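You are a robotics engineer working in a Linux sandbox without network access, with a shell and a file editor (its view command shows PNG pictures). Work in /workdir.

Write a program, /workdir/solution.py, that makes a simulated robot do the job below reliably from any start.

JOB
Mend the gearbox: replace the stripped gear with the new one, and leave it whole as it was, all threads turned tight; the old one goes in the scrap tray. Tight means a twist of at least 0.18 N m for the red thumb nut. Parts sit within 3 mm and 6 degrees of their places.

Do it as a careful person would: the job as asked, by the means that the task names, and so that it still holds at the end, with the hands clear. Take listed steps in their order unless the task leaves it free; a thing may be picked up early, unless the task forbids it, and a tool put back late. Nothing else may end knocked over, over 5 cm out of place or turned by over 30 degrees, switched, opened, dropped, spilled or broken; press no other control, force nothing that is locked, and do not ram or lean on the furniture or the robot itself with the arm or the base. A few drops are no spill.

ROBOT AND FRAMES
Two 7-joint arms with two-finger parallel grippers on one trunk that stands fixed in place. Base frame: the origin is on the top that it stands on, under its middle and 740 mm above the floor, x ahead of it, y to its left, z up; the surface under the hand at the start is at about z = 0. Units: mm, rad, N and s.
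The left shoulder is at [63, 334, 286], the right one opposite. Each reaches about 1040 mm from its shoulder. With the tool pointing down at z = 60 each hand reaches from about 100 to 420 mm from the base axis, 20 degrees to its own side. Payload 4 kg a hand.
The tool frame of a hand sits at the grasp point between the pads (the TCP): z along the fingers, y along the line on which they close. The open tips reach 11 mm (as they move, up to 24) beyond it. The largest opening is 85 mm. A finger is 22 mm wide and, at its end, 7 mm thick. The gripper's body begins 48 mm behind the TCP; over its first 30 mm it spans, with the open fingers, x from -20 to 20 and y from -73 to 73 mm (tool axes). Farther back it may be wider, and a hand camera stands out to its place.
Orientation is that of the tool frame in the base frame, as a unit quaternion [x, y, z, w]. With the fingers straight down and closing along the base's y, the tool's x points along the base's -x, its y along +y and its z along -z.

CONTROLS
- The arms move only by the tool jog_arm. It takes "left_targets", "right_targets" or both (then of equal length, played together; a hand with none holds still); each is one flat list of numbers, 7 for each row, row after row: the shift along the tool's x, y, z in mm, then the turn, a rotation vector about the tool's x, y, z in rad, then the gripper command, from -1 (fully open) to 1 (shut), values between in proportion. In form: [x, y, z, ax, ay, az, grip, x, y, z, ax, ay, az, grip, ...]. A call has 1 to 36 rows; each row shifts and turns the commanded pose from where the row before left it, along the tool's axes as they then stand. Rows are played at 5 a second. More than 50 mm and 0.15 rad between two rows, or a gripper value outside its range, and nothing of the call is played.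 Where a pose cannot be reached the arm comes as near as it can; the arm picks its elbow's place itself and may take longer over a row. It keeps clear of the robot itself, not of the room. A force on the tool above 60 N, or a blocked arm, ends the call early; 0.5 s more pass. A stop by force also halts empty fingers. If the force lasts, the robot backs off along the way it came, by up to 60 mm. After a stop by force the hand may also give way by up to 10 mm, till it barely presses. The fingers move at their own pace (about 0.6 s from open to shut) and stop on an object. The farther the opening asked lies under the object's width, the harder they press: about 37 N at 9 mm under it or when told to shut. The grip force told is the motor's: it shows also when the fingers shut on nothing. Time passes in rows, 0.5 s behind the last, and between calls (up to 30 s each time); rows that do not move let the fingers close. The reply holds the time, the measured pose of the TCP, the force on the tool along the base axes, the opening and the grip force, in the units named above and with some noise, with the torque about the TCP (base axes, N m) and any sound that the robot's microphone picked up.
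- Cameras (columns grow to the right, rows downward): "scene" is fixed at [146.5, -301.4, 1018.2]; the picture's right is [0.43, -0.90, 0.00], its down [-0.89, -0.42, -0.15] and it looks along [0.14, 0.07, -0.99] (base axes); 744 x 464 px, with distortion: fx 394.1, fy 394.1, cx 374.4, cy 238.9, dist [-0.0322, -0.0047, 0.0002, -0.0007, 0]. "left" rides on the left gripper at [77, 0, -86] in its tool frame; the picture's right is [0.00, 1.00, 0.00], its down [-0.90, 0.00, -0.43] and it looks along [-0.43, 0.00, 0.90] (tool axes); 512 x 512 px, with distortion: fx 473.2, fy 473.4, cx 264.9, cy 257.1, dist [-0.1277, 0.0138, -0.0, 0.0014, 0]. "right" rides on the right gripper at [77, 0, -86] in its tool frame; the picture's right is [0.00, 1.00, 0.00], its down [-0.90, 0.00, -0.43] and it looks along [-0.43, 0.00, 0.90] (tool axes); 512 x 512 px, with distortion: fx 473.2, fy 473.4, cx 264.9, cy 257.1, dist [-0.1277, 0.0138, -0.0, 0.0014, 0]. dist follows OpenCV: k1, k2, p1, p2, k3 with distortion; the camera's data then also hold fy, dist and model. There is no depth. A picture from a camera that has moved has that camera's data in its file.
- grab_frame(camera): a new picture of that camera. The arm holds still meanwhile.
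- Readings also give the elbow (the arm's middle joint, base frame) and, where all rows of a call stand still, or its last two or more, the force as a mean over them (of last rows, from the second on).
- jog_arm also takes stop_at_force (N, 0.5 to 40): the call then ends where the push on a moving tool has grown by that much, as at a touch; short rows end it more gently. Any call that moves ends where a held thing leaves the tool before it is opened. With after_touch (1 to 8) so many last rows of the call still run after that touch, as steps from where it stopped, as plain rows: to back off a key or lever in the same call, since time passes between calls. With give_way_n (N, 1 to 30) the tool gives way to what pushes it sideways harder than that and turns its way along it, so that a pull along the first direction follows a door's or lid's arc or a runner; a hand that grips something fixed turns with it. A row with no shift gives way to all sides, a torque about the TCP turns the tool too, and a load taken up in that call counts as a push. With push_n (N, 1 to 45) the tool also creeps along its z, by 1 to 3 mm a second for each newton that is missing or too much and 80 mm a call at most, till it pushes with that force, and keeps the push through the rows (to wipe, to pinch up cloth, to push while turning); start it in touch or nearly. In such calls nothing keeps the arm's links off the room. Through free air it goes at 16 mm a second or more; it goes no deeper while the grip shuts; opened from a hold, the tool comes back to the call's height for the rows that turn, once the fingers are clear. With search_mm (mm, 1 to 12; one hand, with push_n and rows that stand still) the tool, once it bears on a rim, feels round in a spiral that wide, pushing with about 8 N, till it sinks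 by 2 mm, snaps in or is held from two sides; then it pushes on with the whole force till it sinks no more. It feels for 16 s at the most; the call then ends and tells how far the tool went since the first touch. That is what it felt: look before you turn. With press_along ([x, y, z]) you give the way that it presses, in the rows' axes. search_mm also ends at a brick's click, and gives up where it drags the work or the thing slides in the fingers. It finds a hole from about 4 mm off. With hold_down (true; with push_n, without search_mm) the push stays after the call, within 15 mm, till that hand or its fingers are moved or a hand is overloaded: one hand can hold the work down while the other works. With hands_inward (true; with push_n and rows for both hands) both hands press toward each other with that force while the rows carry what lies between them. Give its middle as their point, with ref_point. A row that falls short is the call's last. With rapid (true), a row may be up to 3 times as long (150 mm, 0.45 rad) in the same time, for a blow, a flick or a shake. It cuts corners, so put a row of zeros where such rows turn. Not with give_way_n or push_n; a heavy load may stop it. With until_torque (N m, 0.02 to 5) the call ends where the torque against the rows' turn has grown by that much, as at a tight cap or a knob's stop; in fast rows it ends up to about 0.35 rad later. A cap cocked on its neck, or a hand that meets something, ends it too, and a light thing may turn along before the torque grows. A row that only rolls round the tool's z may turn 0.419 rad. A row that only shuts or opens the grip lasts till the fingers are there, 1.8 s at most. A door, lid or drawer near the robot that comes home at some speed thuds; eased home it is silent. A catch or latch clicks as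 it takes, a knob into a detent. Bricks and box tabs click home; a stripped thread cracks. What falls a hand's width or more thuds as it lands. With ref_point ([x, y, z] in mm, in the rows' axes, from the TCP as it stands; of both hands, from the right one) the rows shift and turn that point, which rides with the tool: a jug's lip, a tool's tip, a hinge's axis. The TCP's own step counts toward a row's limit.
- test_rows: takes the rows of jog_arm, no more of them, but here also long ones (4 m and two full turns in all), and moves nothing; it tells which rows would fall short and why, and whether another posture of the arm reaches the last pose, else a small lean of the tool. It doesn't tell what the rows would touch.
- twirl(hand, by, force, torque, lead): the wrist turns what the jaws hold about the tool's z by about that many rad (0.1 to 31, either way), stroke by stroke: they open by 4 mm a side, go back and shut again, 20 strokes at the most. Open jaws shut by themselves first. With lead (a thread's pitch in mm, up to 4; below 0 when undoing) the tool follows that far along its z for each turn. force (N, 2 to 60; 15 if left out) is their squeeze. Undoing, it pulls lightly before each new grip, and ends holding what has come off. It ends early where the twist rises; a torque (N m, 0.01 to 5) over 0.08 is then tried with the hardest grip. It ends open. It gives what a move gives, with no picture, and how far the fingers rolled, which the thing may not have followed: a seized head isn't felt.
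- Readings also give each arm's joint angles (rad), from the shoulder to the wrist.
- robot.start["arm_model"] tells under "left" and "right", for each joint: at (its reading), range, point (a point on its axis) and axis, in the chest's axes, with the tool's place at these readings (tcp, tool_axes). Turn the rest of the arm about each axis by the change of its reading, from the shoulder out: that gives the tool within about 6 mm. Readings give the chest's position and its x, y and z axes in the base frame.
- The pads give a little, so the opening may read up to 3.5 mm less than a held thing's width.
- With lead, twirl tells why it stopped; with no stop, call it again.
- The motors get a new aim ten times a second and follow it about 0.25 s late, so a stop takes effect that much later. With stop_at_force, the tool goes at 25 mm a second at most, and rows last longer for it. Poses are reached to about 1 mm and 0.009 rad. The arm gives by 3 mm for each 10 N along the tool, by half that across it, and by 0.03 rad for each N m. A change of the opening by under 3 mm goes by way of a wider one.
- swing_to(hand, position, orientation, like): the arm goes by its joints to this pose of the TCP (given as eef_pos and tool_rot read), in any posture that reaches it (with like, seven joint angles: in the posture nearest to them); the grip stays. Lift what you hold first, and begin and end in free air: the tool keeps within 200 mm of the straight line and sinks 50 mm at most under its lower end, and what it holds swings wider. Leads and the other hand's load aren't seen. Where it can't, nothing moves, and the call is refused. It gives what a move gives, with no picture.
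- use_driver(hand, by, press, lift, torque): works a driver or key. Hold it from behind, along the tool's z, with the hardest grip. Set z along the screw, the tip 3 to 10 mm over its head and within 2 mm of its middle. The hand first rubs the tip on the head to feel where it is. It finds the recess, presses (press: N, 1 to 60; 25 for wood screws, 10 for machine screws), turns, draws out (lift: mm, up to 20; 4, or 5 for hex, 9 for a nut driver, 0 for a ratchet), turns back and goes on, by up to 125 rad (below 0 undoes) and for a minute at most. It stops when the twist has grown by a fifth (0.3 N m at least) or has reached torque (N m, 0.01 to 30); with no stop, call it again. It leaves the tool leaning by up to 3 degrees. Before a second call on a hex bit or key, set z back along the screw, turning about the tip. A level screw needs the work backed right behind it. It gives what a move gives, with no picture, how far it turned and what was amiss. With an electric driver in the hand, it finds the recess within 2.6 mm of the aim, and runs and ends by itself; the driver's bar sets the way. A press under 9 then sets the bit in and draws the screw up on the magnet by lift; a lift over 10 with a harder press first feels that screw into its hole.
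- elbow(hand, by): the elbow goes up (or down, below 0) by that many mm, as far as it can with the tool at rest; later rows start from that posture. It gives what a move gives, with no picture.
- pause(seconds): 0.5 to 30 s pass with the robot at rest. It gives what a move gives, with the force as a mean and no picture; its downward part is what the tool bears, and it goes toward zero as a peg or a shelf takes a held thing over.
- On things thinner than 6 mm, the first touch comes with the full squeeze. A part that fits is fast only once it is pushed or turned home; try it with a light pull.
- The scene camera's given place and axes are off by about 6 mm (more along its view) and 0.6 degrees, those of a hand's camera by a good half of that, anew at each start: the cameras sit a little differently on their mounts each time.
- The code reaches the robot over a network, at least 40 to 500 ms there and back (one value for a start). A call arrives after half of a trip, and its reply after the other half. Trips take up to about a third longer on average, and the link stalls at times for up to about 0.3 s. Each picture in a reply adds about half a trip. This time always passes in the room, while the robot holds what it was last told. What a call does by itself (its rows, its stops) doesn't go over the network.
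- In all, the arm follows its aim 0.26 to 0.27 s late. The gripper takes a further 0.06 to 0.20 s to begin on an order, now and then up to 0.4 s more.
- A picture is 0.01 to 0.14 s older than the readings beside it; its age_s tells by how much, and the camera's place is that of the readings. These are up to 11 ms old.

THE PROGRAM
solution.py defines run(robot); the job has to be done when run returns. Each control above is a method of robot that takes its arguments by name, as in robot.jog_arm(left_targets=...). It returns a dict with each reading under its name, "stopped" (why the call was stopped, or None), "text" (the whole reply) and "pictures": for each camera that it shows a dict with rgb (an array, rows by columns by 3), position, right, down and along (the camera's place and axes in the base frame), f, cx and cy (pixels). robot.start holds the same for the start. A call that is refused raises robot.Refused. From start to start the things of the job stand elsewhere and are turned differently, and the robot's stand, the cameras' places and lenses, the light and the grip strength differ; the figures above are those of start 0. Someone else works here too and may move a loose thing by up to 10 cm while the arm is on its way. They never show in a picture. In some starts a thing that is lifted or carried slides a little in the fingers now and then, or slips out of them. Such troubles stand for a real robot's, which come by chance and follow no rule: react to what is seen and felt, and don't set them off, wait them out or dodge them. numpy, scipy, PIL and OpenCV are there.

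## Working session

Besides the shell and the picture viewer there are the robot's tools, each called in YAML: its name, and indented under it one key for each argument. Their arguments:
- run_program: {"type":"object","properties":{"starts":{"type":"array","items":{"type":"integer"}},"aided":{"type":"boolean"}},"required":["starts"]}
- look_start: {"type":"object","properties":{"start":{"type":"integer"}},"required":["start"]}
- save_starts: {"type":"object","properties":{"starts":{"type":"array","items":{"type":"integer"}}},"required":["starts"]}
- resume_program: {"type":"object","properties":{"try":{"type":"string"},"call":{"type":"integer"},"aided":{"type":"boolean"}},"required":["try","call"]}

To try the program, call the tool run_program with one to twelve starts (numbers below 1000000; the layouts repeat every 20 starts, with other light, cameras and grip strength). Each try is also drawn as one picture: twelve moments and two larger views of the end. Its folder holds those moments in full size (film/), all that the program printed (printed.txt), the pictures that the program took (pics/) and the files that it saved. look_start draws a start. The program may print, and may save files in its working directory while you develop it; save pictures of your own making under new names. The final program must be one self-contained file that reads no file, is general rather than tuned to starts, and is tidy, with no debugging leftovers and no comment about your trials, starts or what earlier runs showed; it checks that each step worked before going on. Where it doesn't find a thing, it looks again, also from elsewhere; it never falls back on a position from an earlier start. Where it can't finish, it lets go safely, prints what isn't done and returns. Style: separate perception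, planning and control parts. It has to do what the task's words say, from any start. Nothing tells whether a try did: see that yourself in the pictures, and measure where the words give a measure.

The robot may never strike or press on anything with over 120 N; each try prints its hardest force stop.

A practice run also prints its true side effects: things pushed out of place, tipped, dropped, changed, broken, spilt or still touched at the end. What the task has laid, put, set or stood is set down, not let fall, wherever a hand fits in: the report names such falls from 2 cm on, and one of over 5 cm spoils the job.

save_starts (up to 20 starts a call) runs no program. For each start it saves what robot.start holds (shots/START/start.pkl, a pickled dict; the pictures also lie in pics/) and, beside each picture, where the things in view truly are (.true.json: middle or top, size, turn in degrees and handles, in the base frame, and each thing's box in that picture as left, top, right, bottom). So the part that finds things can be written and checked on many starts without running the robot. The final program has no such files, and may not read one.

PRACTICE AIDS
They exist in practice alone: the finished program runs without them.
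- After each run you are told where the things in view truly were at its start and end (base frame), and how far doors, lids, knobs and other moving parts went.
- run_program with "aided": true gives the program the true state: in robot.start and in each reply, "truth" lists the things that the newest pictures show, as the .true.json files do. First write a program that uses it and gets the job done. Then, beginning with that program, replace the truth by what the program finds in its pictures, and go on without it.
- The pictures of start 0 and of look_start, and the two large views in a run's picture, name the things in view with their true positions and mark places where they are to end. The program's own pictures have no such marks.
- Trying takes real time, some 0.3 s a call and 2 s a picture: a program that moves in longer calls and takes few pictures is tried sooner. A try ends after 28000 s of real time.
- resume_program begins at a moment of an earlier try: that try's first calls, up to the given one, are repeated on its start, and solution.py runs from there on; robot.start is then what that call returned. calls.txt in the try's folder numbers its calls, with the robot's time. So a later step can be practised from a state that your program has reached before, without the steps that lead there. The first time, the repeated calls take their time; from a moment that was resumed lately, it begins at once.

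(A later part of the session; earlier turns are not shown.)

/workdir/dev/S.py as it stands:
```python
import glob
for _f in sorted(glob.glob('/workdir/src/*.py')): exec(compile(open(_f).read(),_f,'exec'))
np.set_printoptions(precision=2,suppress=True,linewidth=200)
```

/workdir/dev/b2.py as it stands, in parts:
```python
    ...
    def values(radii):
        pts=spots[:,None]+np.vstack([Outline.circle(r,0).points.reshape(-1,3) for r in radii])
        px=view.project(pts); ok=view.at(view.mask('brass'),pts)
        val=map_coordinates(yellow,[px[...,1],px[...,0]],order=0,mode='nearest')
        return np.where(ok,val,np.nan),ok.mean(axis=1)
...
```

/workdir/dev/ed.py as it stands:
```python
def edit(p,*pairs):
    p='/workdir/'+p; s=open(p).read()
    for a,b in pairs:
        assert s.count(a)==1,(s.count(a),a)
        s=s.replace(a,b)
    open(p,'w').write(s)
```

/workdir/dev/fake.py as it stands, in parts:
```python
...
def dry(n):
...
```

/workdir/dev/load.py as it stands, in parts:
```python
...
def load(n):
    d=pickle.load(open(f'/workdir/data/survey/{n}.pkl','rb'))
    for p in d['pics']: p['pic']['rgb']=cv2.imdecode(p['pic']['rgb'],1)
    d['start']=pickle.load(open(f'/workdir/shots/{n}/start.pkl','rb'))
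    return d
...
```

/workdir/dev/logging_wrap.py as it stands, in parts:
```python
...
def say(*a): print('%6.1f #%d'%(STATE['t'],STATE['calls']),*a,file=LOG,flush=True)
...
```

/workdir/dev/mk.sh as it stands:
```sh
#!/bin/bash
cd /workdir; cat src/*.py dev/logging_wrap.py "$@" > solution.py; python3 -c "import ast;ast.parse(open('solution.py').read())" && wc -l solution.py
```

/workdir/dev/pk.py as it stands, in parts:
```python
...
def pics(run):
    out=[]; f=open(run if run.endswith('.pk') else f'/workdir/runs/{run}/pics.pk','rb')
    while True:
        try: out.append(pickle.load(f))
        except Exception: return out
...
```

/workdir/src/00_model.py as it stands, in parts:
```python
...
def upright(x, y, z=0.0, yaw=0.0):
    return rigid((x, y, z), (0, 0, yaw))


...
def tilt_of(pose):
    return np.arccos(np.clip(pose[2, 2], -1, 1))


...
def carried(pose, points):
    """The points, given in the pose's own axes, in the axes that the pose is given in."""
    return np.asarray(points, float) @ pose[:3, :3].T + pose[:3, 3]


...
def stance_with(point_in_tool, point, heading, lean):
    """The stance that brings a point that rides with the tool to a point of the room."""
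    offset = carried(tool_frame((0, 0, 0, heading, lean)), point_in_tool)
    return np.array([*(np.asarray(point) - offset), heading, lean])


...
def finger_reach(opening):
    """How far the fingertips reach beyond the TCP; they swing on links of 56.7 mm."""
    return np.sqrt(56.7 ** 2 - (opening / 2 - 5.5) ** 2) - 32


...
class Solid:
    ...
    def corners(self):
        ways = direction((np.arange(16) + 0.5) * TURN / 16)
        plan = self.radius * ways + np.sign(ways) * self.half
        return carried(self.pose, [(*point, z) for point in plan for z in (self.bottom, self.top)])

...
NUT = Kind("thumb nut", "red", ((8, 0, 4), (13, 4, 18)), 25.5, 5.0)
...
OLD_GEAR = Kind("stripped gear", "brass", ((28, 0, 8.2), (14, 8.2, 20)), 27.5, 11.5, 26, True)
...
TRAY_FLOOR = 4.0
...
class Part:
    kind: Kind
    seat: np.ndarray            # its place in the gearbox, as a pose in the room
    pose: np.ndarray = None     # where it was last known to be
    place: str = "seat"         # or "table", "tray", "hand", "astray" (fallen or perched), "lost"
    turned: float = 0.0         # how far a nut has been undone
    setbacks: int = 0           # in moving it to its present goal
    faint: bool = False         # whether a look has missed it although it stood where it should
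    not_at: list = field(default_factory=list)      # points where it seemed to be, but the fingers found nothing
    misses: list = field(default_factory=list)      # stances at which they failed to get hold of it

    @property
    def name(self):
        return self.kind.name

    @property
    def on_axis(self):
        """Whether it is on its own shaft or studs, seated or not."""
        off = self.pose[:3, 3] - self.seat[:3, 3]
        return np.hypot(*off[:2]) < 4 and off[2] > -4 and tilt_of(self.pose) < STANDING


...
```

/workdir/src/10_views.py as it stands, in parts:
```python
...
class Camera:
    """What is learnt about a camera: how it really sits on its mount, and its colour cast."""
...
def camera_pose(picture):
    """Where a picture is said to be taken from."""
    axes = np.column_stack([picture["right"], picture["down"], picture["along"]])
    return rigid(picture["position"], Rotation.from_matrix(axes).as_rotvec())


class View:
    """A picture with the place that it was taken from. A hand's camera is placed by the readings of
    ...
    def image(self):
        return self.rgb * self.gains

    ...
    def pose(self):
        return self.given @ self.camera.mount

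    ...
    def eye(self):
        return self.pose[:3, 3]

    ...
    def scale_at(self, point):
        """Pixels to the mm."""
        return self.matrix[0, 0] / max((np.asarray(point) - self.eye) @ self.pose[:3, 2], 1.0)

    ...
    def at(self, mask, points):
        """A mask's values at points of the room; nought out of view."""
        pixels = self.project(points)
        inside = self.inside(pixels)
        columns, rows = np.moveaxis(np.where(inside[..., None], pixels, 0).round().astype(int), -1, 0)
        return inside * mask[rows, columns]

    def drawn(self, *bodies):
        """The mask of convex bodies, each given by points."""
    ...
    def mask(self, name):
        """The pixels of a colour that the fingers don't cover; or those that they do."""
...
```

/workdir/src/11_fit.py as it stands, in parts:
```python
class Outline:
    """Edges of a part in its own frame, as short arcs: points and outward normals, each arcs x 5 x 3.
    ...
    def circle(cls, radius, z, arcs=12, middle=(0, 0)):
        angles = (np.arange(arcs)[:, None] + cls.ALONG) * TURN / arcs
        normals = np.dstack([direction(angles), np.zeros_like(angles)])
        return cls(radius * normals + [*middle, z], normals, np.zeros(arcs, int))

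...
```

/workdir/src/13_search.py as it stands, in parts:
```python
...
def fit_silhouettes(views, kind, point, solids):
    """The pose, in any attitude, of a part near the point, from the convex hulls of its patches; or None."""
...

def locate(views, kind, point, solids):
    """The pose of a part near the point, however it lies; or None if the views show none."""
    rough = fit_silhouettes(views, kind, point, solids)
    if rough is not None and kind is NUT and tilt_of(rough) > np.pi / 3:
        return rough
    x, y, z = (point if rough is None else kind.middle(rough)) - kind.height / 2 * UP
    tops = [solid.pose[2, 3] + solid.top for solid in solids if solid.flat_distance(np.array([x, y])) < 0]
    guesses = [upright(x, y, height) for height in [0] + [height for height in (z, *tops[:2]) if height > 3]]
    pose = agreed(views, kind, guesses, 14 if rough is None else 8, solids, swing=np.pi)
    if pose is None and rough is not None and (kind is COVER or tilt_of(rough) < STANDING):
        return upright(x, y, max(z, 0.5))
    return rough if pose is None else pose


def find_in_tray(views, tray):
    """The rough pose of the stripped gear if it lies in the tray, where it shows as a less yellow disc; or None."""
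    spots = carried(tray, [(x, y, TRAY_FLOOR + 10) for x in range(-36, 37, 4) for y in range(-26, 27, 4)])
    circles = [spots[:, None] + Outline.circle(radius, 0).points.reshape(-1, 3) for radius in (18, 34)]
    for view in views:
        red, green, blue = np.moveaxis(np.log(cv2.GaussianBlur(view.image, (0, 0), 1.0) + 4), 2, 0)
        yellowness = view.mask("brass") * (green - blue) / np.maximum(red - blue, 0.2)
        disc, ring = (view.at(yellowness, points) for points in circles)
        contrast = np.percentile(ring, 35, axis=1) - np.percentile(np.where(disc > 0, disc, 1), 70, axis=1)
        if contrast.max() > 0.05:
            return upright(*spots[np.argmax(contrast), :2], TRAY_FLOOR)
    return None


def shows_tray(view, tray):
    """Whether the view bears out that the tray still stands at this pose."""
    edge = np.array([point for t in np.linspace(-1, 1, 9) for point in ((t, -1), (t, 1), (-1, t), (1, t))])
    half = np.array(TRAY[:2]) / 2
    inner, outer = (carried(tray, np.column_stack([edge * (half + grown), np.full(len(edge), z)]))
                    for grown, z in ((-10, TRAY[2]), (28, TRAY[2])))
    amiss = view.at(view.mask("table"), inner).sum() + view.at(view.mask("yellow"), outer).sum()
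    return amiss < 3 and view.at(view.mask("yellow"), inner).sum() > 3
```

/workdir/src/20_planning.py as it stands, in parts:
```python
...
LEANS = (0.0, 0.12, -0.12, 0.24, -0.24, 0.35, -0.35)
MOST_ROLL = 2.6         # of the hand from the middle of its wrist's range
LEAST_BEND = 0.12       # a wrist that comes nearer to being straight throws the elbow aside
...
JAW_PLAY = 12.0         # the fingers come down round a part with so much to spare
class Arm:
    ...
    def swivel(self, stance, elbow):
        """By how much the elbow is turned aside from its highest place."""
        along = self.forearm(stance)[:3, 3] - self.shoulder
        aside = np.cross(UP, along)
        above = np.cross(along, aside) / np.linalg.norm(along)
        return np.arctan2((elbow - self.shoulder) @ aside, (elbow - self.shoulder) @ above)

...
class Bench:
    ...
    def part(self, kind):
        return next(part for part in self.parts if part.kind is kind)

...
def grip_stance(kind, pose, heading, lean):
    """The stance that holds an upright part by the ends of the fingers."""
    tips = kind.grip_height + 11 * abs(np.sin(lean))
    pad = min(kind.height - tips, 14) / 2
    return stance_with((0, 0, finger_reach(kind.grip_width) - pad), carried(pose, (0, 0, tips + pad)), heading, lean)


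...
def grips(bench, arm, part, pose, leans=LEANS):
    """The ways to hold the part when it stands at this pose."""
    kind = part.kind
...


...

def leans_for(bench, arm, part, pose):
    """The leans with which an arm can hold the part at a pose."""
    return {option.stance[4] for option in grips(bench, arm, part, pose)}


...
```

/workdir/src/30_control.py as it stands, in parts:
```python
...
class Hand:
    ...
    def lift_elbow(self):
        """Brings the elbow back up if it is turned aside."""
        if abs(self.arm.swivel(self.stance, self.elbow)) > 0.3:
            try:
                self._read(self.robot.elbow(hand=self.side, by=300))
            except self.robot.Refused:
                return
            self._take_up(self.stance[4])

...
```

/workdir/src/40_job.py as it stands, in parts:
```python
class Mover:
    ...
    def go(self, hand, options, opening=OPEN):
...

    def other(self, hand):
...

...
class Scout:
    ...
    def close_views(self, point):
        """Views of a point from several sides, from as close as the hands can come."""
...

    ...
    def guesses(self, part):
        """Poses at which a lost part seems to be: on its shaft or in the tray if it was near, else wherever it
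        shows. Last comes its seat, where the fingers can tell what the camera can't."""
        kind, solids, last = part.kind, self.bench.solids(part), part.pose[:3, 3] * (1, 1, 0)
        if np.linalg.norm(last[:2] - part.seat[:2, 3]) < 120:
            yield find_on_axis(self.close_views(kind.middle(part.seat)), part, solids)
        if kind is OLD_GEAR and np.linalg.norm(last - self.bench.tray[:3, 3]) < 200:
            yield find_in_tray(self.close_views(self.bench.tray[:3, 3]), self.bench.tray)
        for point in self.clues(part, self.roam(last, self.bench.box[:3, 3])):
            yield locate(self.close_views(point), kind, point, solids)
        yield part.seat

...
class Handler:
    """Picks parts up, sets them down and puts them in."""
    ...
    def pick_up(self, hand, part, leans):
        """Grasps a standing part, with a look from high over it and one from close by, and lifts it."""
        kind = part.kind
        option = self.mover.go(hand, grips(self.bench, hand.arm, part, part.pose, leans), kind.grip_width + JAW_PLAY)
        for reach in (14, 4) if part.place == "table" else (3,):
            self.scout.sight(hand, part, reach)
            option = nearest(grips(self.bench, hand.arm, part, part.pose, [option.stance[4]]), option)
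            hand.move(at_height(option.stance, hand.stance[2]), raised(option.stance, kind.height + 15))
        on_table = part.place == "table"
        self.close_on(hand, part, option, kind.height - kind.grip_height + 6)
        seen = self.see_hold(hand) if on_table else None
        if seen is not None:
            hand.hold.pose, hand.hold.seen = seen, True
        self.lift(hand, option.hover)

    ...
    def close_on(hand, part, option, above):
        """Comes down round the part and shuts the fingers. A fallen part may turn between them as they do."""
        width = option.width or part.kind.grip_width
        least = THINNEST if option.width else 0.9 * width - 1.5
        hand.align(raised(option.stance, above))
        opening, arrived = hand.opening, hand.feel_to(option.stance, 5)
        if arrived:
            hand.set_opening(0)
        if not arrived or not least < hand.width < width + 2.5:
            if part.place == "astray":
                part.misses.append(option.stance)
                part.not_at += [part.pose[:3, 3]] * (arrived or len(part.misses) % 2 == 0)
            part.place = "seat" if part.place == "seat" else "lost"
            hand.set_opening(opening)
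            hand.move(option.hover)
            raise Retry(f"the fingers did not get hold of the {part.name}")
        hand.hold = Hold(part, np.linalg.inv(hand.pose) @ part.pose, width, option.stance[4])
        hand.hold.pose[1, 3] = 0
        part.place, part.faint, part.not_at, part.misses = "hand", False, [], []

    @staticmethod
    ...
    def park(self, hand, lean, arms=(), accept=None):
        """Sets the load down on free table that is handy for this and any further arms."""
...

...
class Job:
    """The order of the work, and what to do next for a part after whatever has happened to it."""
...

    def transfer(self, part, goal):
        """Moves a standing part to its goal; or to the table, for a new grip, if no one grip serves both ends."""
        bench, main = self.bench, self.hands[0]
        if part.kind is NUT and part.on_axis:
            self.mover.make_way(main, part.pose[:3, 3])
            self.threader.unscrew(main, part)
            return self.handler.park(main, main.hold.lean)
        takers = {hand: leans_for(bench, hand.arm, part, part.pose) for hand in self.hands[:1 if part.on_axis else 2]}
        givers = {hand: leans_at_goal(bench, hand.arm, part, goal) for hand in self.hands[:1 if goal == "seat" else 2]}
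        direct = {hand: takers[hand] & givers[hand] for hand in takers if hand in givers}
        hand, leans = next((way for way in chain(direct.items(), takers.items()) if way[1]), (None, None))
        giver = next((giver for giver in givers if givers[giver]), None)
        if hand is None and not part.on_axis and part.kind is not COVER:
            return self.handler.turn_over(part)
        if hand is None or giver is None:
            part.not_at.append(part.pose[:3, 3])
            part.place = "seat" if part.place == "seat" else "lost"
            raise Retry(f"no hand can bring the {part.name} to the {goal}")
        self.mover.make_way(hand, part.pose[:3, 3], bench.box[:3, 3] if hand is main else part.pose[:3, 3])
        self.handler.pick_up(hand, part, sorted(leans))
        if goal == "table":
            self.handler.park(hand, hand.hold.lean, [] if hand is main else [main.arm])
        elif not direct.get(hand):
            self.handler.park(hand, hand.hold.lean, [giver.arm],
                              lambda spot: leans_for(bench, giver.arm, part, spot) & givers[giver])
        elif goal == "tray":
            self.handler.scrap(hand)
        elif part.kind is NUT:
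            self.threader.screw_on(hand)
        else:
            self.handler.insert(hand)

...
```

```bash
cd /workdir; cat src/11_fit.py; cat dev/fal.py; cat dev/a2.py
```

```text
class Outline:
    """Edges of a part in its own frame, as short arcs: points and outward normals, each arcs x 5 x 3.
    Arcs with the same ring number belong to one edge, which blur may show a little wider or narrower."""

    ALONG = np.linspace(0.1, 0.9, 5)

    def __init__(self, points, normals, rings):
        self.points, self.normals, self.rings = points, normals, rings

    @classmethod
    def circle(cls, radius, z, arcs=12, middle=(0, 0)):
        angles = (np.arange(arcs)[:, None] + cls.ALONG) * TURN / arcs
        normals = np.dstack([direction(angles), np.zeros_like(angles)])
        return cls(radius * normals + [*middle, z], normals, np.zeros(arcs, int))

    @classmethod
    def lines(cls, starts, ends, z):
        """Straight arcs between points given as complex numbers; the part lies on their left."""
        points = starts[:, None] + (ends - starts)[:, None] * cls.ALONG
        normals = (-1j * (ends - starts) / np.abs(ends - starts))[:, None] + 0 * points
        return cls(np.dstack([points.real, points.imag, np.full(points.shape, z)]),
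                   np.dstack([normals.real, normals.imag, np.zeros(points.shape)]), np.zeros(len(starts), int))

    @classmethod
    def flanks(cls, teeth, phase, root, tip, z):
        """The flanks of teeth; root and tip are radius + 1j * half the tooth's width there."""
        turns = np.exp(1j * TURN * (np.arange(teeth) + phase) / teeth)
        starts, ends = np.outer([np.conj(root), tip], turns), np.outer([np.conj(tip), root], turns)
        return cls.lines(starts.ravel(), ends.ravel(), z)

    def __add__(self, other):
        return Outline(np.vstack([self.points, other.points]), np.vstack([self.normals, other.normals]),
                       np.append(self.rings, other.rings + self.rings.max(initial=-1) + 1))

    def __getitem__(self, chosen):
        return Outline(self.points[chosen], self.normals[chosen], self.rings[chosen])

    def __len__(self):
        return len(self.rings)

    def shown(self, view, pose, solids=(), dark=()):
        """The arcs that are in the picture, not behind the fingers or the solids, and not in front of dark solids."""
        points = carried(pose, self.points)
        seen = (view.inside(view.project(points), 4) & ~view.at(view.mask("fingers"), points)).all(axis=1)
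        rays = view.eye - points[:, 2]
        steps = np.geomspace(2, 70, 16)[:, None, None] * rays / np.linalg.norm(rays, axis=1, keepdims=True)
        for solid, way in chain(product(solids, [1]), product(dark, [-1])):
            seen &= solid.distance(points[:, 2] + way * steps).min(axis=0) > 0
        return self[seen]

    def pixels(self, view, pose):
        """Where the points show, their normals in the picture, and the pixels to the mm along those."""
        points, normals = carried(pose, self.points), self.normals @ pose[:3, :3].T
        pixels = view.project(points)
        along = view.project(points + 0.1 * np.cross(pose[:3, 2], normals)) - pixels
        across = np.stack([-along[..., 1], along[..., 0]], axis=-1)
        across /= np.linalg.norm(across, axis=-1, keepdims=True) + 1e-9
        scale = 10 * np.sum((view.project(points + 0.1 * normals) - pixels) * across, axis=-1)
        return pixels, across * np.sign(scale)[..., None], np.abs(scale)


def outlines_of(kind):
    """The edges that tell where a part stands, and those that only tell how it is turned."""
    circle, top = Outline.circle, kind.height
    if kind is NUT:
        return circle(3.2, top) + circle(4.75, top), None
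    if kind is COVER:
        corners = np.array([-1 - 1j, 1 - 1j, 1 + 1j, -1 + 1j, -1 - 1j])
        corners = corners.real * PLATE[0] / 2 - KNOB + 1j * corners.imag * PLATE[1] / 2
        sides = [np.linspace(start, end, int(abs(end - start) / 12))[1:-1] for start, end in zip(corners, corners[1:])]
        sheet = [Outline.lines(side[:-1], side[1:], PLATE[2]) for side in sides]
        return circle(10.7, top - 1.1, 24) + circle(10.7, 11.9, 24) + circle(8, 5.4), sum(sheet[1:], sheet[0])
    if not kind.teeth:
        return circle(7.3, top) + circle(5.1, top) + circle(7.4, 0), None
    wheel = Outline.flanks(kind.teeth, 0.5, kind.radius - 4 + 2.15j, kind.radius - 0.4 + 0.9j, kind.tiers[0][2])
    if not kind.pinion:
        return wheel + circle(6.2, top), None
    return wheel + circle(4.3, top), Outline.flanks(PINION_TEETH, 0, 9.8 + 1.25j, 12.5 + 0.3j, top)


def edge_contrast(view, pixels, normals):
    """How strongly the colour steps across each arc, for any number of sets of arcs."""
    flat = pixels.reshape(-1, pixels.shape[-3] * 5, 2).astype(np.float32)
    slopes = [cv2.remap(slope, flat[..., 0], flat[..., 1], cv2.INTER_LINEAR).reshape(*pixels.shape[:-1], 3)
              for slope in view.slopes()]
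    return np.linalg.norm((slopes[0] * normals[..., :1] + slopes[1] * normals[..., 1:]).mean(axis=-2), axis=-1)


def search_outline(view, outline, pose, reach, turns=(0,), strong=0.15):
    """The pose, shifted by up to reach and turned by one of the turns, at which the outline lies best on edges."""
    step = max(0.5, 1 / view.scale_at(pose[:3, 3]))
    span = step * np.arange(-(reach // step), reach // step + 1)
    shifts = np.stack(np.meshgrid(span, span), axis=-1).reshape(-1, 2)
    shifts = shifts[np.linalg.norm(shifts, axis=1) <= reach] @ pose[:3, :2].T
    best, most = pose, -1
    for turn in turns:
        turned = pose @ upright(0, 0, 0, turn)
        points, normals = carried(turned, outline.points), outline.pixels(view, turned)[1]
        for some in np.array_split(shifts, len(shifts) // 200 + 1):
            contrast = edge_contrast(view, view.project(points + some[:, None, None]), normals)
            scores = np.tanh(contrast / strong).sum(axis=1)
            if scores.max() > most:
                best, most = rigid(some[np.argmax(scores)]) @ turned, scores.max()
    return best


def fit_outline(view, outline, pose, faint=0.02):
    """Shifts and turns the pose a little, so that the outline lies on the view's edges.
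    Gives that pose and, for each arc, whether it then does."""
    spreads, widenings = np.array([2, 2, 0.05]), np.full(outline.rings.max() + 1, 0.2)
    values = np.zeros(3 + len(widenings))

    def pose_at(values):
        return pose @ upright(values[0], values[1], 0, values[2])

    for window in (3.0, 2.0, 1.5):
        pixels, normals, scale = outline.pixels(view, pose_at(values))
        scale = scale.mean(axis=1)
        offsets = np.linspace(-window, window, 25)[:, None] + values[3:][outline.rings] * scale
        contrast = edge_contrast(view, pixels + offsets[..., None, None] * normals, normals)
        peaks = (contrast[1:-1] > contrast[:-2]) & (contrast[1:-1] >= contrast[2:]) & (contrast[1:-1] > faint)
        appeal = peaks * contrast[1:-1] * np.hanning(31)[4:-4, None]
        seen, found = offsets[np.argmax(appeal, axis=0) + 1, np.arange(len(outline))], peaks.any(axis=0)

        def errors(values):
            moved = view.project(carried(pose_at(values), outline.points)) - pixels
            misses = np.sum(moved * normals, axis=-1).mean(axis=1) + values[3:][outline.rings] * scale - seen
            return np.concatenate([misses * found, 0.3 * values[:3] / spreads, 0.8 * values[3:] / widenings])

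        fit = least_squares(errors, values, loss="cauchy", f_scale=0.6, max_nfev=15, x_scale=[*spreads, *widenings])
        values = fit.x
    return pose_at(values), found & (np.abs(fit.fun[:len(outline)]) < 0.8)


def measure(view, kind, pose, reach, solids=(), swing=0.15, least=0.62):
    """The pose of a standing part within reach of the given pose, or None if less than the least share of its
    edges shows. The solids may hide some. A gear may be turned any way, a cover by up to swing."""
    body, detail = outlines_of(kind)

    def shown(outline, pose):
        own = kind.solids(pose)[:len(kind.tiers)]
        return outline.shown(view, pose, [*solids, *own], dark=own if kind is COVER else ())

    def fitted(outline, pose, **options):
        arcs = shown(outline, pose)
        pose, on_edge = fit_outline(view, arcs, pose, **options) if len(arcs) > 5 else (None, [0])
        return pose if np.mean(on_edge) >= least else None

    arcs = shown(body, pose)
    if len(arcs) < 6:
        return None
    turns = np.arange(-4, 5) * TURN / 9 / kind.teeth if kind.teeth else (0,)
    found = fitted(body, search_outline(view, arcs, pose, reach, turns))
    if found is None:
        return None
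    pose = found if kind.teeth else pose @ upright(*(np.linalg.inv(pose) @ found)[:2, 3])
    if kind.pinion:
        count = kind.teeth // np.gcd(kind.teeth, PINION_TEETH)
        return search_outline(view, detail, pose, 0, (np.arange(count) - count // 2) * TURN / kind.teeth)
    if kind is COVER and swing:
        turned = search_outline(view, detail, pose, 0, np.arange(-swing, swing, 0.008), strong=0.04)
        turned = search_outline(view, detail, turned, 1.5, np.arange(-0.04, 0.041, 0.004), strong=0.04)
        turned = fitted(detail, turned, faint=0.006)
        return None if turned is None else pose @ upright(0, 0, 0, yaw_of(turned) - yaw_of(pose))
    return pose


def recognise(view, kind, pose, reach, solids=(), swing=0.15):
    """As measure, but the part's widest face must also show its colour; steel has none of its own."""
    pose = measure(view, kind, pose, reach, solids, swing)
    if pose is None or kind is LONG_SLEEVE:
        return pose
    face = Outline.circle(0.75 * kind.radius + 0.6, max(kind.tiers)[2], 24)
    face = face.shown(view, pose, [*solids, *kind.solids(pose)[:len(kind.tiers)]])
    return pose if len(face) and view.at(view.mask(kind.colour), carried(pose, face.points)).mean() > 0.5 else None
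from db import *
import pickle
F=pickle.load(open('/workdir/data/fallen.pkl','rb'))
def case(i):
    c=F[i]; cams={}; V=[]
    for p in c['pics']:
        if p['cam'] not in cams:
            cam=cams[p['cam']]=Camera(p['on_tool'] if 'on_tool' in p else np.linalg.inv(p['tool'])@camera_pose(p['pic'])); cam.mount=p['mount']; cam.calibrated=True
        q=dict(p['pic']); q['rgb']=rgb(p); V.append(View(q,cams[p['cam']],p['tool'],p['width']))
    p=c['pics'][0]; B=Bench.__new__(Bench); B.pillars=[]; B.strays=[]; B.map=None; B.box=p['box']; B.tray=p['tray']
    seats=[(NUT,(*s,NUT_SEAT)) for s in STUDS]+list(SEATS.items())
    B.parts=[Part(K[n],B.box@upright(*s),pose,place) for (n,place,pose),(k,s) in zip(p['parts'],seats)]
    part=[q for q in B.parts if q.name==c['kind'] and q.place=='lost'][0]
    return c,V,B,part
def crop(v,pt,mm=36,size=220,img=None):
    px=v.project(np.array(pt,float)); r=mm*v.scale_at(pt); M=np.array([[size/2/r,0,size/2-px[0]*size/2/r],[0,size/2/r,size/2-px[1]*size/2/r]])
    return cv2.warpAffine(np.clip(v.image*1.3,0,255).astype(np.uint8) if img is None else img,M,(size,size),flags=cv2.INTER_LINEAR)
if __name__=='__main__':
    import sys
    ims=[]
    for i in map(int,sys.argv[1:]):
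        c,V,B,part=case(i); row=[crop(v,c['truth']['centre'],max(26,part.kind.reach+8)) for v in V]; ims+=row+[row[0]*0]*(5-len(row))
        ims+=[crop(V[0],c['truth']['centre'],max(26,part.kind.reach+8),img=np.dstack([V[0].mask(k)*np.uint8(255) for k in (part.kind.colour,'black','table')]))]
    sheet(ims,6,1,'/tmp/f.png')
from fal import *
import sys,time
bad=0; t0=time.time()
for i in (map(int,sys.argv[1:]) if len(sys.argv)>1 else range(len(F))):
    c,V,B,part=case(i); t=c['truth']; k=part.kind; true=np.array(t['centre'])
    if np.linalg.norm(true[:2]-part.seat[:2,3])<4: continue
    pt=np.array([*(true[:2]+np.random.default_rng(i).normal(0,3,2)),k.height/2])
    if k is COVER: pt[:2]+=KNOB*direction(np.radians(t['yaw']))
    p=locate(V,k,pt,B.solids(part)); tt=t['tilt']
    if k.reversible: tt=min(tt,180-tt)
    if p is None: err='None'; ok=False
    else:
        mid=k.middle(p) if k is not COVER else carried(p,(-KNOB,0,14.5)); d=mid-true; tilt=np.degrees(tilt_of(p))
        if k is COVER: d[:2]=min((d[:2],carried(p,(KNOB,0,0))[:2]-true[:2]),key=np.linalg.norm)
        ok=np.linalg.norm(d)<2.5 and abs(tilt-tt)<10; err='d %s tilt %.0f'%(d.round(1),tilt)
    bad+=not ok
    if not ok or len(sys.argv)>1: print(i,c['run'],k.name,t['centre'],'t',t['tilt'],len(V),'->',err,'' if ok else 'BAD')
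print('bad',bad,'cpu %.0f'%(time.time()-t0))
```

```bash
cd /workdir/dev; cat db.py | head -40; ls ../data/runs ../data/drops | head -60; cat > u4.py <<'E'
from db import *
import glob,pickle
from pk import pics,rgb
out=[]
for f in sorted(glob.glob('/workdir/data/*/*.pk')+glob.glob('/workdir/runs/031*/pics.pk')):
    if 'survey' in f: continue
    P=pics(f); tray=None
    for p in P:
        if p.get('tray') is not None: tray=p['tray']
    T=[t for p in P for t in p.get('truth',[]) if t['name']=='scrap tray' and 'centre' in t]
    if not T: continue
    for p in P:
        if p['cam']=='scene' or p.get('mount') is None or np.allclose(p['mount'],np.eye(4)): continue
        t=[t for t in p['truth'] if t['name']=='scrap tray' and 'centre' in t]
        if not t: continue
        tr=upright(*t[0]['centre'][:2],0,np.radians(t[0]['yaw']))
        cp=camera_pose(p['pic']); loc=carried(np.linalg.inv(cp),tr[:3,3])
        if loc[2]>400 or np.abs(loc[:2]/loc[2]).max()>0.3: continue
        g=[t for t in p['truth'] if t['name']=='stripped gear' and 'centre' in t]
        g=g[0] if g and (np.abs(carried(np.linalg.inv(tr),np.array(g[0]['centre'])))<(60,50,40)).all() else None
        out.append(dict(f=f,p=p,tray=tr,gear=g))
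pickle.dump(out,open('/workdir/data/tray.pkl','wb'))
print(len(out),sum(o['gear'] is not None for o in out))
for o in out:
    if o['gear'] and o['gear']['tilt']>5: print(o['f'],o['p']['n'],o['gear']['tilt'],o['p']['tag'][-40:])
E
python3 u4.py
```

```text
import S; from S import *; from pk import *; from load import sheet,ortho
K={k.name:k for k in (NUT,COVER,LONG_SLEEVE,SHORT_SLEEVE,ORANGE_GEAR,GREEN_GEAR,NEW_GEAR,OLD_GEAR)}
TN={NUT:'red thumb nut',COVER:'clear gearbox cover',LONG_SLEEVE:'long sleeve',SHORT_SLEEVE:'short sleeve',ORANGE_GEAR:'orange output gear',GREEN_GEAR:'green gear',NEW_GEAR:'new gear',OLD_GEAR:'stripped gear'}
np.set_printoptions(precision=2,suppress=True,linewidth=200)
def nearest_part(p,kind):
    c=[q for q in p['parts'] if q[0]==kind.name and q[2] is not None]
    return min(c,key=lambda q:np.linalg.norm(q[2][:2,3]-p['tool'][:2,3]))
def truth(p,kind,near):
    c=[t for t in p['truth'] if t['name']==TN[kind]]
    return min(c,key=lambda t:np.linalg.norm(np.array(t['centre'])-near)) if c else None
def rect(v,pose,z,x0,x1,y0,y1,ppm):
    X,Y=np.meshgrid(np.arange(x0,x1,1/ppm),np.arange(y1,y0,-1/ppm)); P=carried(pose,np.dstack([X,Y,np.full_like(X,z)])); px=v.project(P).astype(np.float32)
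    return cv2.remap(v.image,px[...,0],px[...,1],cv2.INTER_CUBIC),(v.inside(px,3)&~v.at(v.mask('fingers'),P))
../data/drops:
020_start0.pk
020_start0.txt
020_start1.pk
020_start1.txt
020_start10.pk
020_start10.txt
020_start12.pk
020_start12.txt
020_start17.pk
020_start17.txt
020_start18.pk
020_start18.txt
020_start2.pk
020_start2.txt
020_start6.pk
020_start6.txt
020_start7.pk
020_start7.txt
020_start9.pk
020_start9.txt

../data/runs:
013_start0.pk
013_start0.txt
013_start17.pk
013_start17.txt
013_start4.pk
013_start4.txt
013_start7.pk
013_start7.txt
015_start1.pk
015_start1.txt
015_start10.pk
015_start10.txt
015_start11.pk
015_start11.txt
015_start13.pk
015_start13.txt
015_start16.pk
015_start16.txt
015_start2.pk
015_start2.txt
015_start3.pk
015_start3.txt
015_start5.pk
015_start5.txt
015_start6.pk
015_start6.txt
015_start7.pk
015_start7.txt
015_start8.pk
015_start8.txt
015_start9.pk
015_start9.txt
121 65
```

```bash
cd /workdir/dev; cat > u5.py <<'E'
from db import *
import pickle
D=pickle.load(open('/workdir/data/tray.pkl','rb'))
def view(o):
    p=o['p']; cam=Camera(np.linalg.inv(p['tool'])@camera_pose(p['pic'])); cam.mount=p['mount']; cam.calibrated=True
    q=dict(p['pic']); q['rgb']=rgb(p); return View(q,cam,p['tool'],p['width'])
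def scores(v,tray):
    spots = carried(tray, [(x, y, TRAY_FLOOR + 10) for x in range(-36, 37, 4) for y in range(-26, 27, 4)])
    circles = [spots[:, None] + Outline.circle(radius, 0).points.reshape(-1, 3) for radius in (18, 34)]
    red, green, blue = np.moveaxis(np.log(cv2.GaussianBlur(v.image, (0, 0), 1.0) + 4), 2, 0)
    yellowness = v.mask("brass") * (green - blue) / np.maximum(red - blue, 0.2)
    disc, ring = (v.at(yellowness, points) for points in circles)
    contrast = np.percentile(ring, 35, axis=1) - np.percentile(np.where(disc > 0, disc, 1), 70, axis=1)
    s=v.scale_at(tray[:3,3])
    fine,coarse=(np.log(cv2.GaussianBlur(v.image[...,0],(0,0),w*s)+20) for w in (0.6,1.5))
    rough=np.abs(fine-coarse)*v.mask('brass')
    pts=np.vstack([Outline.circle(r,0).points.reshape(-1,3) for r in (6,12,18,24)])
    tex=np.percentile(v.at(rough,spots[:,None]+pts),60,axis=1)
    return spots,contrast,tex
if __name__=='__main__':
  R=[]
  for i,o in enumerate(D):
    v=view(o); sp,c,t=scores(v,o['tray']); g=o['gear']
    R.append((g is not None,o['p']['load'],round(float(c.max()),3),round(float(t.max()),4),round(float(t[c.argmax()]),4),None if g is None else (np.linalg.norm(sp[t.argmax(),:2]-g['centre'][:2]).round()),i,o['f'][-22:],round(v.scale_at(o['tray'][:3,3]),1)))
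  for r in sorted([r for r in R if r[0]],key=lambda r:r[3])[:14]: print(r)
  print()
  for r in sorted([r for r in R if not r[0] and not r[1]],key=lambda r:-r[3])[:16]: print(r)
  print(len([r for r in R if not r[0] and not r[1]]))
E
python3 u5.py | sed 's/np.float64//g'
```

```text
(True, None, 0.112, 0.0331, 0.0277, (10.0), 54, 'ta/r026/026_start30.pk', (2.2))
(True, None, 0.109, 0.0364, 0.0323, (10.0), 53, 'ta/r026/026_start30.pk', (2.2))
(True, None, 0.108, 0.0383, 0.0346, (6.0), 89, 'ta/r031/031_start98.pk', (2.8))
(True, None, 0.108, 0.0383, 0.0346, (6.0), 119, 'ns/031_start98/pics.pk', (2.8))
(True, None, 0.072, 0.04, 0.0222, (3.0), 86, 'ta/r031/031_start98.pk', (2.3))
(True, None, 0.072, 0.04, 0.0222, (3.0), 116, 'ns/031_start98/pics.pk', (2.3))
(True, None, 0.043, 0.041, 0.0324, (4.0), 94, 'ta/runs/015_start11.pk', (2.3))
(True, None, 0.055, 0.0412, 0.0335, (9.0), 36, 'ta/r026/026_start20.pk', (2.3))
(True, None, 0.128, 0.0421, 0.0298, (9.0), 92, 'ta/runs/013_start17.pk', (2.4))
(True, None, 0.056, 0.0432, 0.0315, (7.0), 35, 'ta/r026/026_start20.pk', (2.3))
(True, None, 0.127, 0.0436, 0.0436, (3.0), 32, 'ta/r025/025_start16.pk', (2.3))
(True, None, 0.048, 0.0444, 0.025, (2.0), 8, 'ata/r024/024_start0.pk', (2.4))
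(True, None, 0.127, 0.0444, 0.0444, (3.0), 33, 'ta/r025/025_start16.pk', (2.3))
(True, None, 0.131, 0.0457, 0.034, (2.0), 72, 'ta/r029/029_start62.pk', (2.3))

(False, None, 0.011, 0.0075, 0.003, None, 66, 'ta/r027/027_start49.pk', (1.8))
(False, None, 0.048, 0.0075, 0.0053, None, 82, 'ta/r031/031_start93.pk', (2.3))
(False, None, 0.048, 0.0075, 0.0053, None, 112, 'ns/031_start93/pics.pk', (2.3))
(False, None, 0.025, 0.0068, 0.0033, None, 84, 'ta/r031/031_start93.pk', (2.8))
(False, None, 0.025, 0.0068, 0.0033, None, 114, 'ns/031_start93/pics.pk', (2.8))
(False, None, 0.013, 0.0065, 0.0041, None, 67, 'ta/r027/027_start49.pk', (1.5))
(False, None, 0.034, 0.0064, 0.0032, None, 85, 'ta/r031/031_start93.pk', (2.3))
(False, None, 0.034, 0.0064, 0.0032, None, 115, 'ns/031_start93/pics.pk', (2.3))
(False, None, 0.061, 0.006, 0.0038, None, 83, 'ta/r031/031_start93.pk', (2.8))
(False, None, 0.061, 0.006, 0.0038, None, 113, 'ns/031_start93/pics.pk', (2.8))
(False, None, 0.011, 0.0055, 0.0051, None, 81, 'ta/r031/031_start93.pk', (2.8))
(False, None, 0.011, 0.0055, 0.0051, None, 111, 'ns/031_start93/pics.pk', (2.8))
(False, None, 0.008, 0.0052, 0.0026, None, 1, 'a/drops/020_start17.pk', (2.1))
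(False, None, 0.017, 0.0044, 0.0028, None, 69, 'ta/r029/029_start62.pk', (1.2))
(False, None, 0.021, 0.0043, 0.0043, None, 4, 'ta/drops/020_start2.pk', (1.2))
(False, None, 0.004, 0.0043, 0.0018, None, 68, 'ta/r029/029_start62.pk', (1.2))
28
```

```bash
cd /workdir/dev; cat > u6.py <<'E'
from u5 import *
import fal
def tex(v,tray,rs,pc,brass=True):
    spots = carried(tray, [(x, y, TRAY_FLOOR + 10) for x in range(-32, 33, 4) for y in range(-24, 25, 4)])
    s=v.scale_at(tray[:3,3])
    fine,coarse=(np.log(cv2.GaussianBlur(v.image[...,0],(0,0),w*s)+20) for w in (0.6,1.5))
    rough=np.abs(fine-coarse)*v.mask('brass')
    pts=np.vstack([Outline.circle(r,0).points.reshape(-1,3) for r in rs])
    return np.percentile(v.at(rough,spots[:,None]+pts),pc,axis=1).max()
V=[(o,view(o)) for o in D if not o['p']['load']]
def flattened(o,v):
    # paint the pinion over, as if the gear lay upside down
    c=np.array(o['gear']['centre']); m=v.drawn(np.vstack([c+Outline.circle(22,-2).points.reshape(-1,3),c+Outline.circle(15,10).points.reshape(-1,3)]))
    w=view(o); w.rgb=cv2.inpaint(w.rgb,m.astype(np.uint8),3,cv2.INPAINT_TELEA); b=cv2.GaussianBlur(w.rgb,(0,0),6); w.rgb[m]=b[m]; return w
W=[(o,flattened(o,v)) for o,v in V if o['gear']]
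for rs,pc in (((6,12,18,24),60),((12,24),70),((20,25),60),((20,25),70),((25,),50),((25,),60),((16,25),75)):
    pos=sorted(tex(v,o['tray'],rs,pc) for o,v in V if o['gear']); neg=sorted(tex(v,o['tray'],rs,pc) for o,v in V if not o['gear']); fl=sorted(tex(v,o['tray'],rs,pc) for o,v in W)
    print(rs,pc,'pos',np.array(pos[:3])*100,'flat',np.array(fl[:3])*100,np.median(fl)*100,'neg',np.array(neg[-3:])*100)
E
python3 u6.py
```

```text
Traceback (most recent call last):
  File "/workdir/dev/u6.py", line 2, in <module>
    import fal
  File "/workdir/dev/fal.py", line 3, in <module>
    F=pickle.load(open('/workdir/data/fallen.pkl','rb'))
                  ~~~~^^^^^^^^^^^^^^^^^^^^^^^^^^^^^^^^^
FileNotFoundError: [Errno 2] No such file or directory: '/workdir/data/fallen.pkl'
```

```bash
cd /workdir/dev; sed -i '/^import fal/d' u6.py; python3 u6.py
```

```text
(6, 12, 18, 24) 60 pos [3.44 3.56 3.56] flat [0.61 0.62 0.66] 1.0240271 neg [0.56 0.67 0.67]
(12, 24) 70 pos [4.87 5.21 5.36] flat [1.15 1.21 1.21] 2.3530672 neg [0.95 0.95 1.19]
(20, 25) 60 pos [1.79 1.79 1.8 ] flat [1.04 1.04 1.27] 2.2578144 neg [0.83 0.98 1.08]
(20, 25) 70 pos [2.63 2.63 2.67] flat [1.77 1.77 1.84] 3.7713184 neg [1.53 2.14 2.38]
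(25,) 50 pos [1.88 1.88 2.29] flat [1.77 1.8  1.95] 4.5398235 neg [0.73 0.75 0.78]
(25,) 60 pos [2.6  2.6  2.86] flat [2.2  2.33 2.86] 5.9356885 neg [1.05 1.4  1.44]
(16, 25) 75 pos [4.17 4.17 4.53] flat [1.79 1.86 1.94] 4.4965744 neg [1.41 1.43 1.51]
```

```bash
cd /workdir/dev; cat ed.py; python3 - <<'E'
from ed import edit
import re
s=open('/workdir/src/13_search.py').read()
a=s.index('def find_in_tray'); b=s.index('def shows_tray')
s=s[:a]+'''def find_in_tray(views, tray):
    """The rough pose of the stripped gear if most views show its ring of teeth on the tray's smooth floor; or None."""
    spots = carried(tray, [(x, y, TRAY_FLOOR + 10) for x in range(-32, 33, 4) for y in range(-24, 25, 4)])
    rings, found = spots[:, None] + Outline.circle(OLD_GEAR.radius - 3, 0).points.reshape(-1, 3), []
    for view in views:
        blurs = view.scale_at(tray[:3, 3]) * np.array([0.6, 1.5])
        fine, coarse = (np.log(cv2.GaussianBlur(view.image[..., 0], (0, 0), blur) + 20) for blur in blurs)
        roughness = np.median(view.at(np.abs(fine - coarse) * view.mask("brass"), rings), axis=1)
        if roughness.max() > 0.014:
            found.append(spots[np.argmax(roughness), :2])
    return upright(*np.median(found, axis=0), TRAY_FLOOR) if len(found) > len(views) / 2 else None


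'''+s[b:]
open('/workdir/src/13_search.py','w').write(s)
edit('src/13_search.py',('''def locate(views, kind, point, solids):
    """The pose of a part near the point, however it lies; or None if the views show none."""
    rough = fit_silhouettes(views, kind, point, solids)
    if rough is not None and kind is NUT and tilt_of(rough) > np.pi / 3:
''','''def locate(views, kind, point, solids, missed=False):
    """The pose of a part near the point, however it lies; or None if the views show none. The silhouettes alone
    decide that a nut has fallen over, or a part that the fingers have missed: edges can look alike at both ends."""
    rough = fit_silhouettes(views, kind, point, solids)
    if rough is not None and (kind is NUT or missed) and tilt_of(rough) > np.pi / 3:
'''))
edit('src/00_model.py',('''    not_at: list''','''    cramped: bool = False       # whether a hand has found no way to it at the usual leans
    not_at: list'''))
edit('src/20_planning.py',('''MOST_ROLL = 2.6 ''','''STEEP_LEANS = (0.5, -0.5)   # with which a hand fetches a part out of a cramped place
MOST_ROLL = 2.6 '''),
('''    """The stance that holds an upright part by the ends of the fingers."""
    tips = kind.grip_height + 11 * abs(np.sin(lean))
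    pad = min(kind.height - tips, 14) / 2
    return stance_with((0, 0, finger_reach(kind.grip_width) - pad), carried(pose, (0, 0, tips + pad)), heading, lean)
''','''    """The stance that holds an upright part by the ends of the fingers; at a steep lean, by their lower corners."""
    across = -4 * np.sign(lean) if lean in STEEP_LEANS else 0
    tips = kind.grip_height + (11 - abs(across)) * abs(np.sin(lean))
    pad = min(kind.height - tips, 14) / 2
    on_pads = (across, 0, finger_reach(kind.grip_width) - pad)
    return stance_with(on_pads, carried(pose, (0, 0, tips + pad)), heading, lean)
'''),
('''def leans_for(bench, arm, part, pose):
    """The leans with which an arm can hold the part at a pose."""
    return {option.stance[4] for option in grips(bench, arm, part, pose)}
''','''def leans_for(bench, arm, part, pose, leans=LEANS):
    """Those of the leans with which an arm can hold the part at a pose."""
    return {option.stance[4] for option in grips(bench, arm, part, pose, leans)}
'''))
edit('src/30_control.py',('''        if abs(self.arm.swivel(self.stance, self.elbow)) > 0.3:''','''        if abs(self.arm.swivel(self.stance, self.elbow)) > (0.3 if self.hold else 0.18):'''))
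edit('src/40_job.py',('''            yield locate(self.close_views(point), kind, point, solids)
''','''            yield locate(self.close_views(point), kind, point, solids, missed=bool(part.misses))
'''),
('''        option = self.mover.go(hand, grips(self.bench, hand.arm, part, part.pose, leans), kind.grip_width + JAW_PLAY)
''','''        options = grips(self.bench, hand.arm, part, part.pose, leans)
        try:
            option = self.mover.go(hand, options, kind.grip_width + JAW_PLAY)
        except Retry:
            part.cramped = not part.cramped
            raise
'''),
('''            if part.place == "astray":
                part.misses.append(option.stance)
''','''            part.misses.append(option.stance)
            if part.place == "astray":
'''),
('''        part.place, part.faint, part.not_at, part.misses = "hand", False, [], []
''','''        part.place, part.faint, part.cramped, part.not_at, part.misses = "hand", False, False, [], []
'''),
('''    def transfer(self, part, goal):''','''    def takers(self, part):
        """The leans with which each hand can take a standing part; steep ones if it stands in a cramped place."""
        def taking(hands, leans):
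            return {hand: leans_for(self.bench, hand.arm, part, part.pose, leans) for hand in hands}

        if part.on_axis:
            return taking(self.hands[:1], LEANS)
        ways = (taking(self.hands, leans) for leans in (LEANS, STEEP_LEANS)[::-1 if part.cramped else 1])
        return next((way for way in ways if any(way.values())), {})

    def transfer(self, part, goal):'''),
('''        takers = {hand: leans_for(bench, hand.arm, part, part.pose) for hand in self.hands[:1 if part.on_axis else 2]}
''','''        takers = self.takers(part)
'''))
E
awk 'length>120{print FILENAME": "FNR}' ../src/*.py
cat > u7.py <<'E'
from fake import *
import fake
_pu=Handler.pick_up; n={}
def pu(self,h,p,leans):
    print('   pick',p.name,h.side,np.array(leans),p.pose[:3,3]); _pu(self,h,p,leans); print('      ->',h.stance)
Handler.pick_up=pu
_b=Job.bring
def b(self,part,goal):
    part.cramped=goal=='seat'; _b(self,part,goal)
Job.bring=b
dry(int(sys.argv[1]))
E
python3 u7.py 13 > /tmp/u7.txt & python3 fake.py /tmp/o.png 0 13 | cut -c1-600; wait; tail -42 /tmp/u7.txt | cut -c1-200
```

```text
def edit(p,*pairs):
    p='/workdir/'+p; s=open(p).read()
    for a,b in pairs:
        assert s.count(a)==1,(s.count(a),a)
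        s=s.replace(a,b)
    open(p,'w').write(s)
0 left sim 993 calls 534 cpu 20 |thu l ^137>ta |thu l ^137>ta |thu l ^137>ta |cov l ^137>ta |lon l ^127>ta |sho l ^120>ta |ora l ^143>ta |gre l ^128>ta |str l ^130>tr/0.24 |new l ^130>se/-0.24 |gre l ^128>se |ora l ^143>se |lon l ^127>se |sho l ^120>se |cov l ^137>se |thu l ^137>se |thu l ^137>se |thu l ^137>se
13 right sim 1071 calls 557 cpu 32 |thu r ^137>ta |thu r ^137>ta |thu r ^137>ta |cov r ^137>ta |lon r ^127>ta |sho r ^120>ta |ora r ^143>ta |gre r ^128>ta |str r ^128>tr |new r ^131>se/0.35 |gre r ^128>se |ora r ^143>se |lon r ^127>se |sho r ^120>se |cov r ^137>se |thu r ^137>se |thu r ^137>se |thu r ^137>se
      -> [214.98 103.64 143.64   1.18   0.  ]
   pick green gear right [-0.35 -0.24 -0.12  0.    0.12  0.24  0.35] [215.   142.14  31.75]
      -> [215.   142.14 128.6    1.31   0.  ]
   pick stripped gear right [-0.35 -0.24 -0.12  0.    0.12  0.24  0.35] [215.02 178.54  20.75]
      -> [215.02 178.54 128.6    1.31   0.  ]
   pick new gear right [-0.5  0.5] [163. 407.   0.]
      -> [169.17 404.12 100.24   2.71   0.5 ]
   pick new gear right [-0.35 -0.24 -0.12  0.    0.24  0.35] [175.98 320.03   0.  ]
      -> [178.01 312.86 100.05   1.85   0.35]
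   pick green gear right [-0.5  0.5] [488.   -63.93   0.  ]
      -> [484.79 -69.93 100.24   1.08   0.5 ]
   pick green gear right [-0.35 -0.24 -0.12  0.    0.12  0.24  0.35] [487.99 -63.97   0.  ]
      -> [487.99 -63.97  97.6    0.53   0.  ]
   pick orange gear right [-0.5  0.5] [ 272.01 -183.94    0.  ]
      -> [ 276.35 -180.95  115.68    0.6    -0.5 ]
   pick orange gear right [-0.35 -0.24 -0.12  0.    0.12  0.24  0.35] [487.99 -63.97   0.  ]
      -> [487.99 -63.97 112.64   0.73   0.  ]
   pick long sleeve right [-0.5  0.5] [103.98 152.06   0.  ]
      -> [105.59 146.9   99.66   1.87   0.5 ]
   pick long sleeve right [-0.35 -0.24 -0.12  0.    0.12  0.24  0.35] [104. 152.   0.]
      -> [104.   152.    96.66   1.19   0.  ]
   pick short sleeve right [-0.5  0.5] [343.99 -40.     0.  ]
      -> [343.37 -46.33  92.42   1.47   0.5 ]
   pick short sleeve right [-0.35 -0.24 -0.12  0.    0.12  0.24  0.35] [103.95 152.08   0.  ]
      -> [103.95 152.08  89.66   1.19   0.  ]
   pick cover right [-0.5  0.5] [ 488.   -255.95    0.  ]
      -> [ 491.34 -259.58  109.55   -0.83   -0.5 ]
   pick cover right [-0.35 -0.24 -0.12  0.    0.12  0.24  0.35] [ 487.97 -256.      0.  ]
      -> [ 487.97 -256.    106.43   -0.83    0.  ]
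   pick thumb nut right [-0.5  0.5] [ 343.98 -111.98    0.  ]
      -> [ 349.35 -109.79  102.13    0.39   -0.5 ]
   pick thumb nut right [0.] [ 344.   -111.96    0.  ]
      -> [ 344.   -111.96   99.23    0.55    0.  ]
   pick thumb nut right [-0.5  0.5] [ 439.98 -135.95    0.  ]
      -> [ 445.32 -133.71  102.13    0.4    -0.5 ]
   pick thumb nut right [0.] [ 344.02 -111.99    0.  ]
      -> [ 344.02 -111.99   99.23    0.55    0.  ]
   pick thumb nut right [-0.5  0.5] [ 367.97 -208.05    0.  ]
      -> [ 373.39 -205.98  102.13    0.37   -0.5 ]
   pick thumb nut right [0.] [ 344.02 -111.97    0.  ]
      -> [ 344.02 -111.97   99.23    0.55    0.  ]
13 right sim 1313 calls 708 cpu 43 |thu r ^137>ta |thu r ^137>ta |thu r ^137>ta |cov r ^137>ta |lon r ^127>ta |sho r ^120>ta |ora r ^143>ta |gre r ^128>ta |str r ^128>tr |new r ^100>ta/0.50 |new r ^13
```

```bash
cd /workdir/dev; python3 - <<'E'
from ed import edit
edit('src/40_job.py',('''            self.handler.park(hand, hand.hold.lean, [giver.arm],
                              lambda spot''','''            handy_for = [other.arm for other in self.hands if other is giver or hand.hold.lean in STEEP_LEANS]
            self.handler.park(hand, hand.hold.lean, handy_for,
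                              lambda spot'''))
E
python3 u7.py 13 | grep -A1 "pick new\|pick green" | cut -c1-150
cat > inject3.py <<'E'

_bring=Job.bring
def bring(self,part,goal):
    box=self.bench.box
    force=abs(box[0,3]-215)>5 or abs(box[1,3]-148)>5 or STATE['sum']%2
    part.cramped=bool(goal=='seat' and force); say('INJECT cramped',part.cramped); _bring(self,part,goal)
Job.bring=bring
_run2=run
def run(robot):
    STATE['sum']=int(robot.start['pictures']['scene']['rgb'].sum()); _run2(robot)
E
sed -i 's/    force=.*/    force=True/' inject3.py
bash mk.sh dev/watch.py dev/inject3.py
```

```text
   pick green gear right [-0.35 -0.24 -0.12  0.    0.12  0.24  0.35] [215.   142.14  31.75]
      -> [215.   142.14 128.6    1.31   0.  ]
--
   pick new gear right [-0.5  0.5] [163. 407.   0.]
      -> [169.17 404.12 100.24   2.71   0.5 ]
   pick new gear right [-0.35 -0.24 -0.12  0.    0.12  0.24  0.35] [295.97 319.99   0.  ]
      -> [295.97 319.99  97.6    1.25   0.  ]
   pick green gear right [-0.5  0.5] [488.   -63.93   0.  ]
      -> [484.79 -69.93 100.24   1.08   0.5 ]
   pick green gear right [-0.35 -0.24 -0.12  0.    0.12  0.24  0.35] [487.95 -64.1    0.  ]
      -> [487.95 -64.1   97.6    0.53   0.  ]
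2339 solution.py
```

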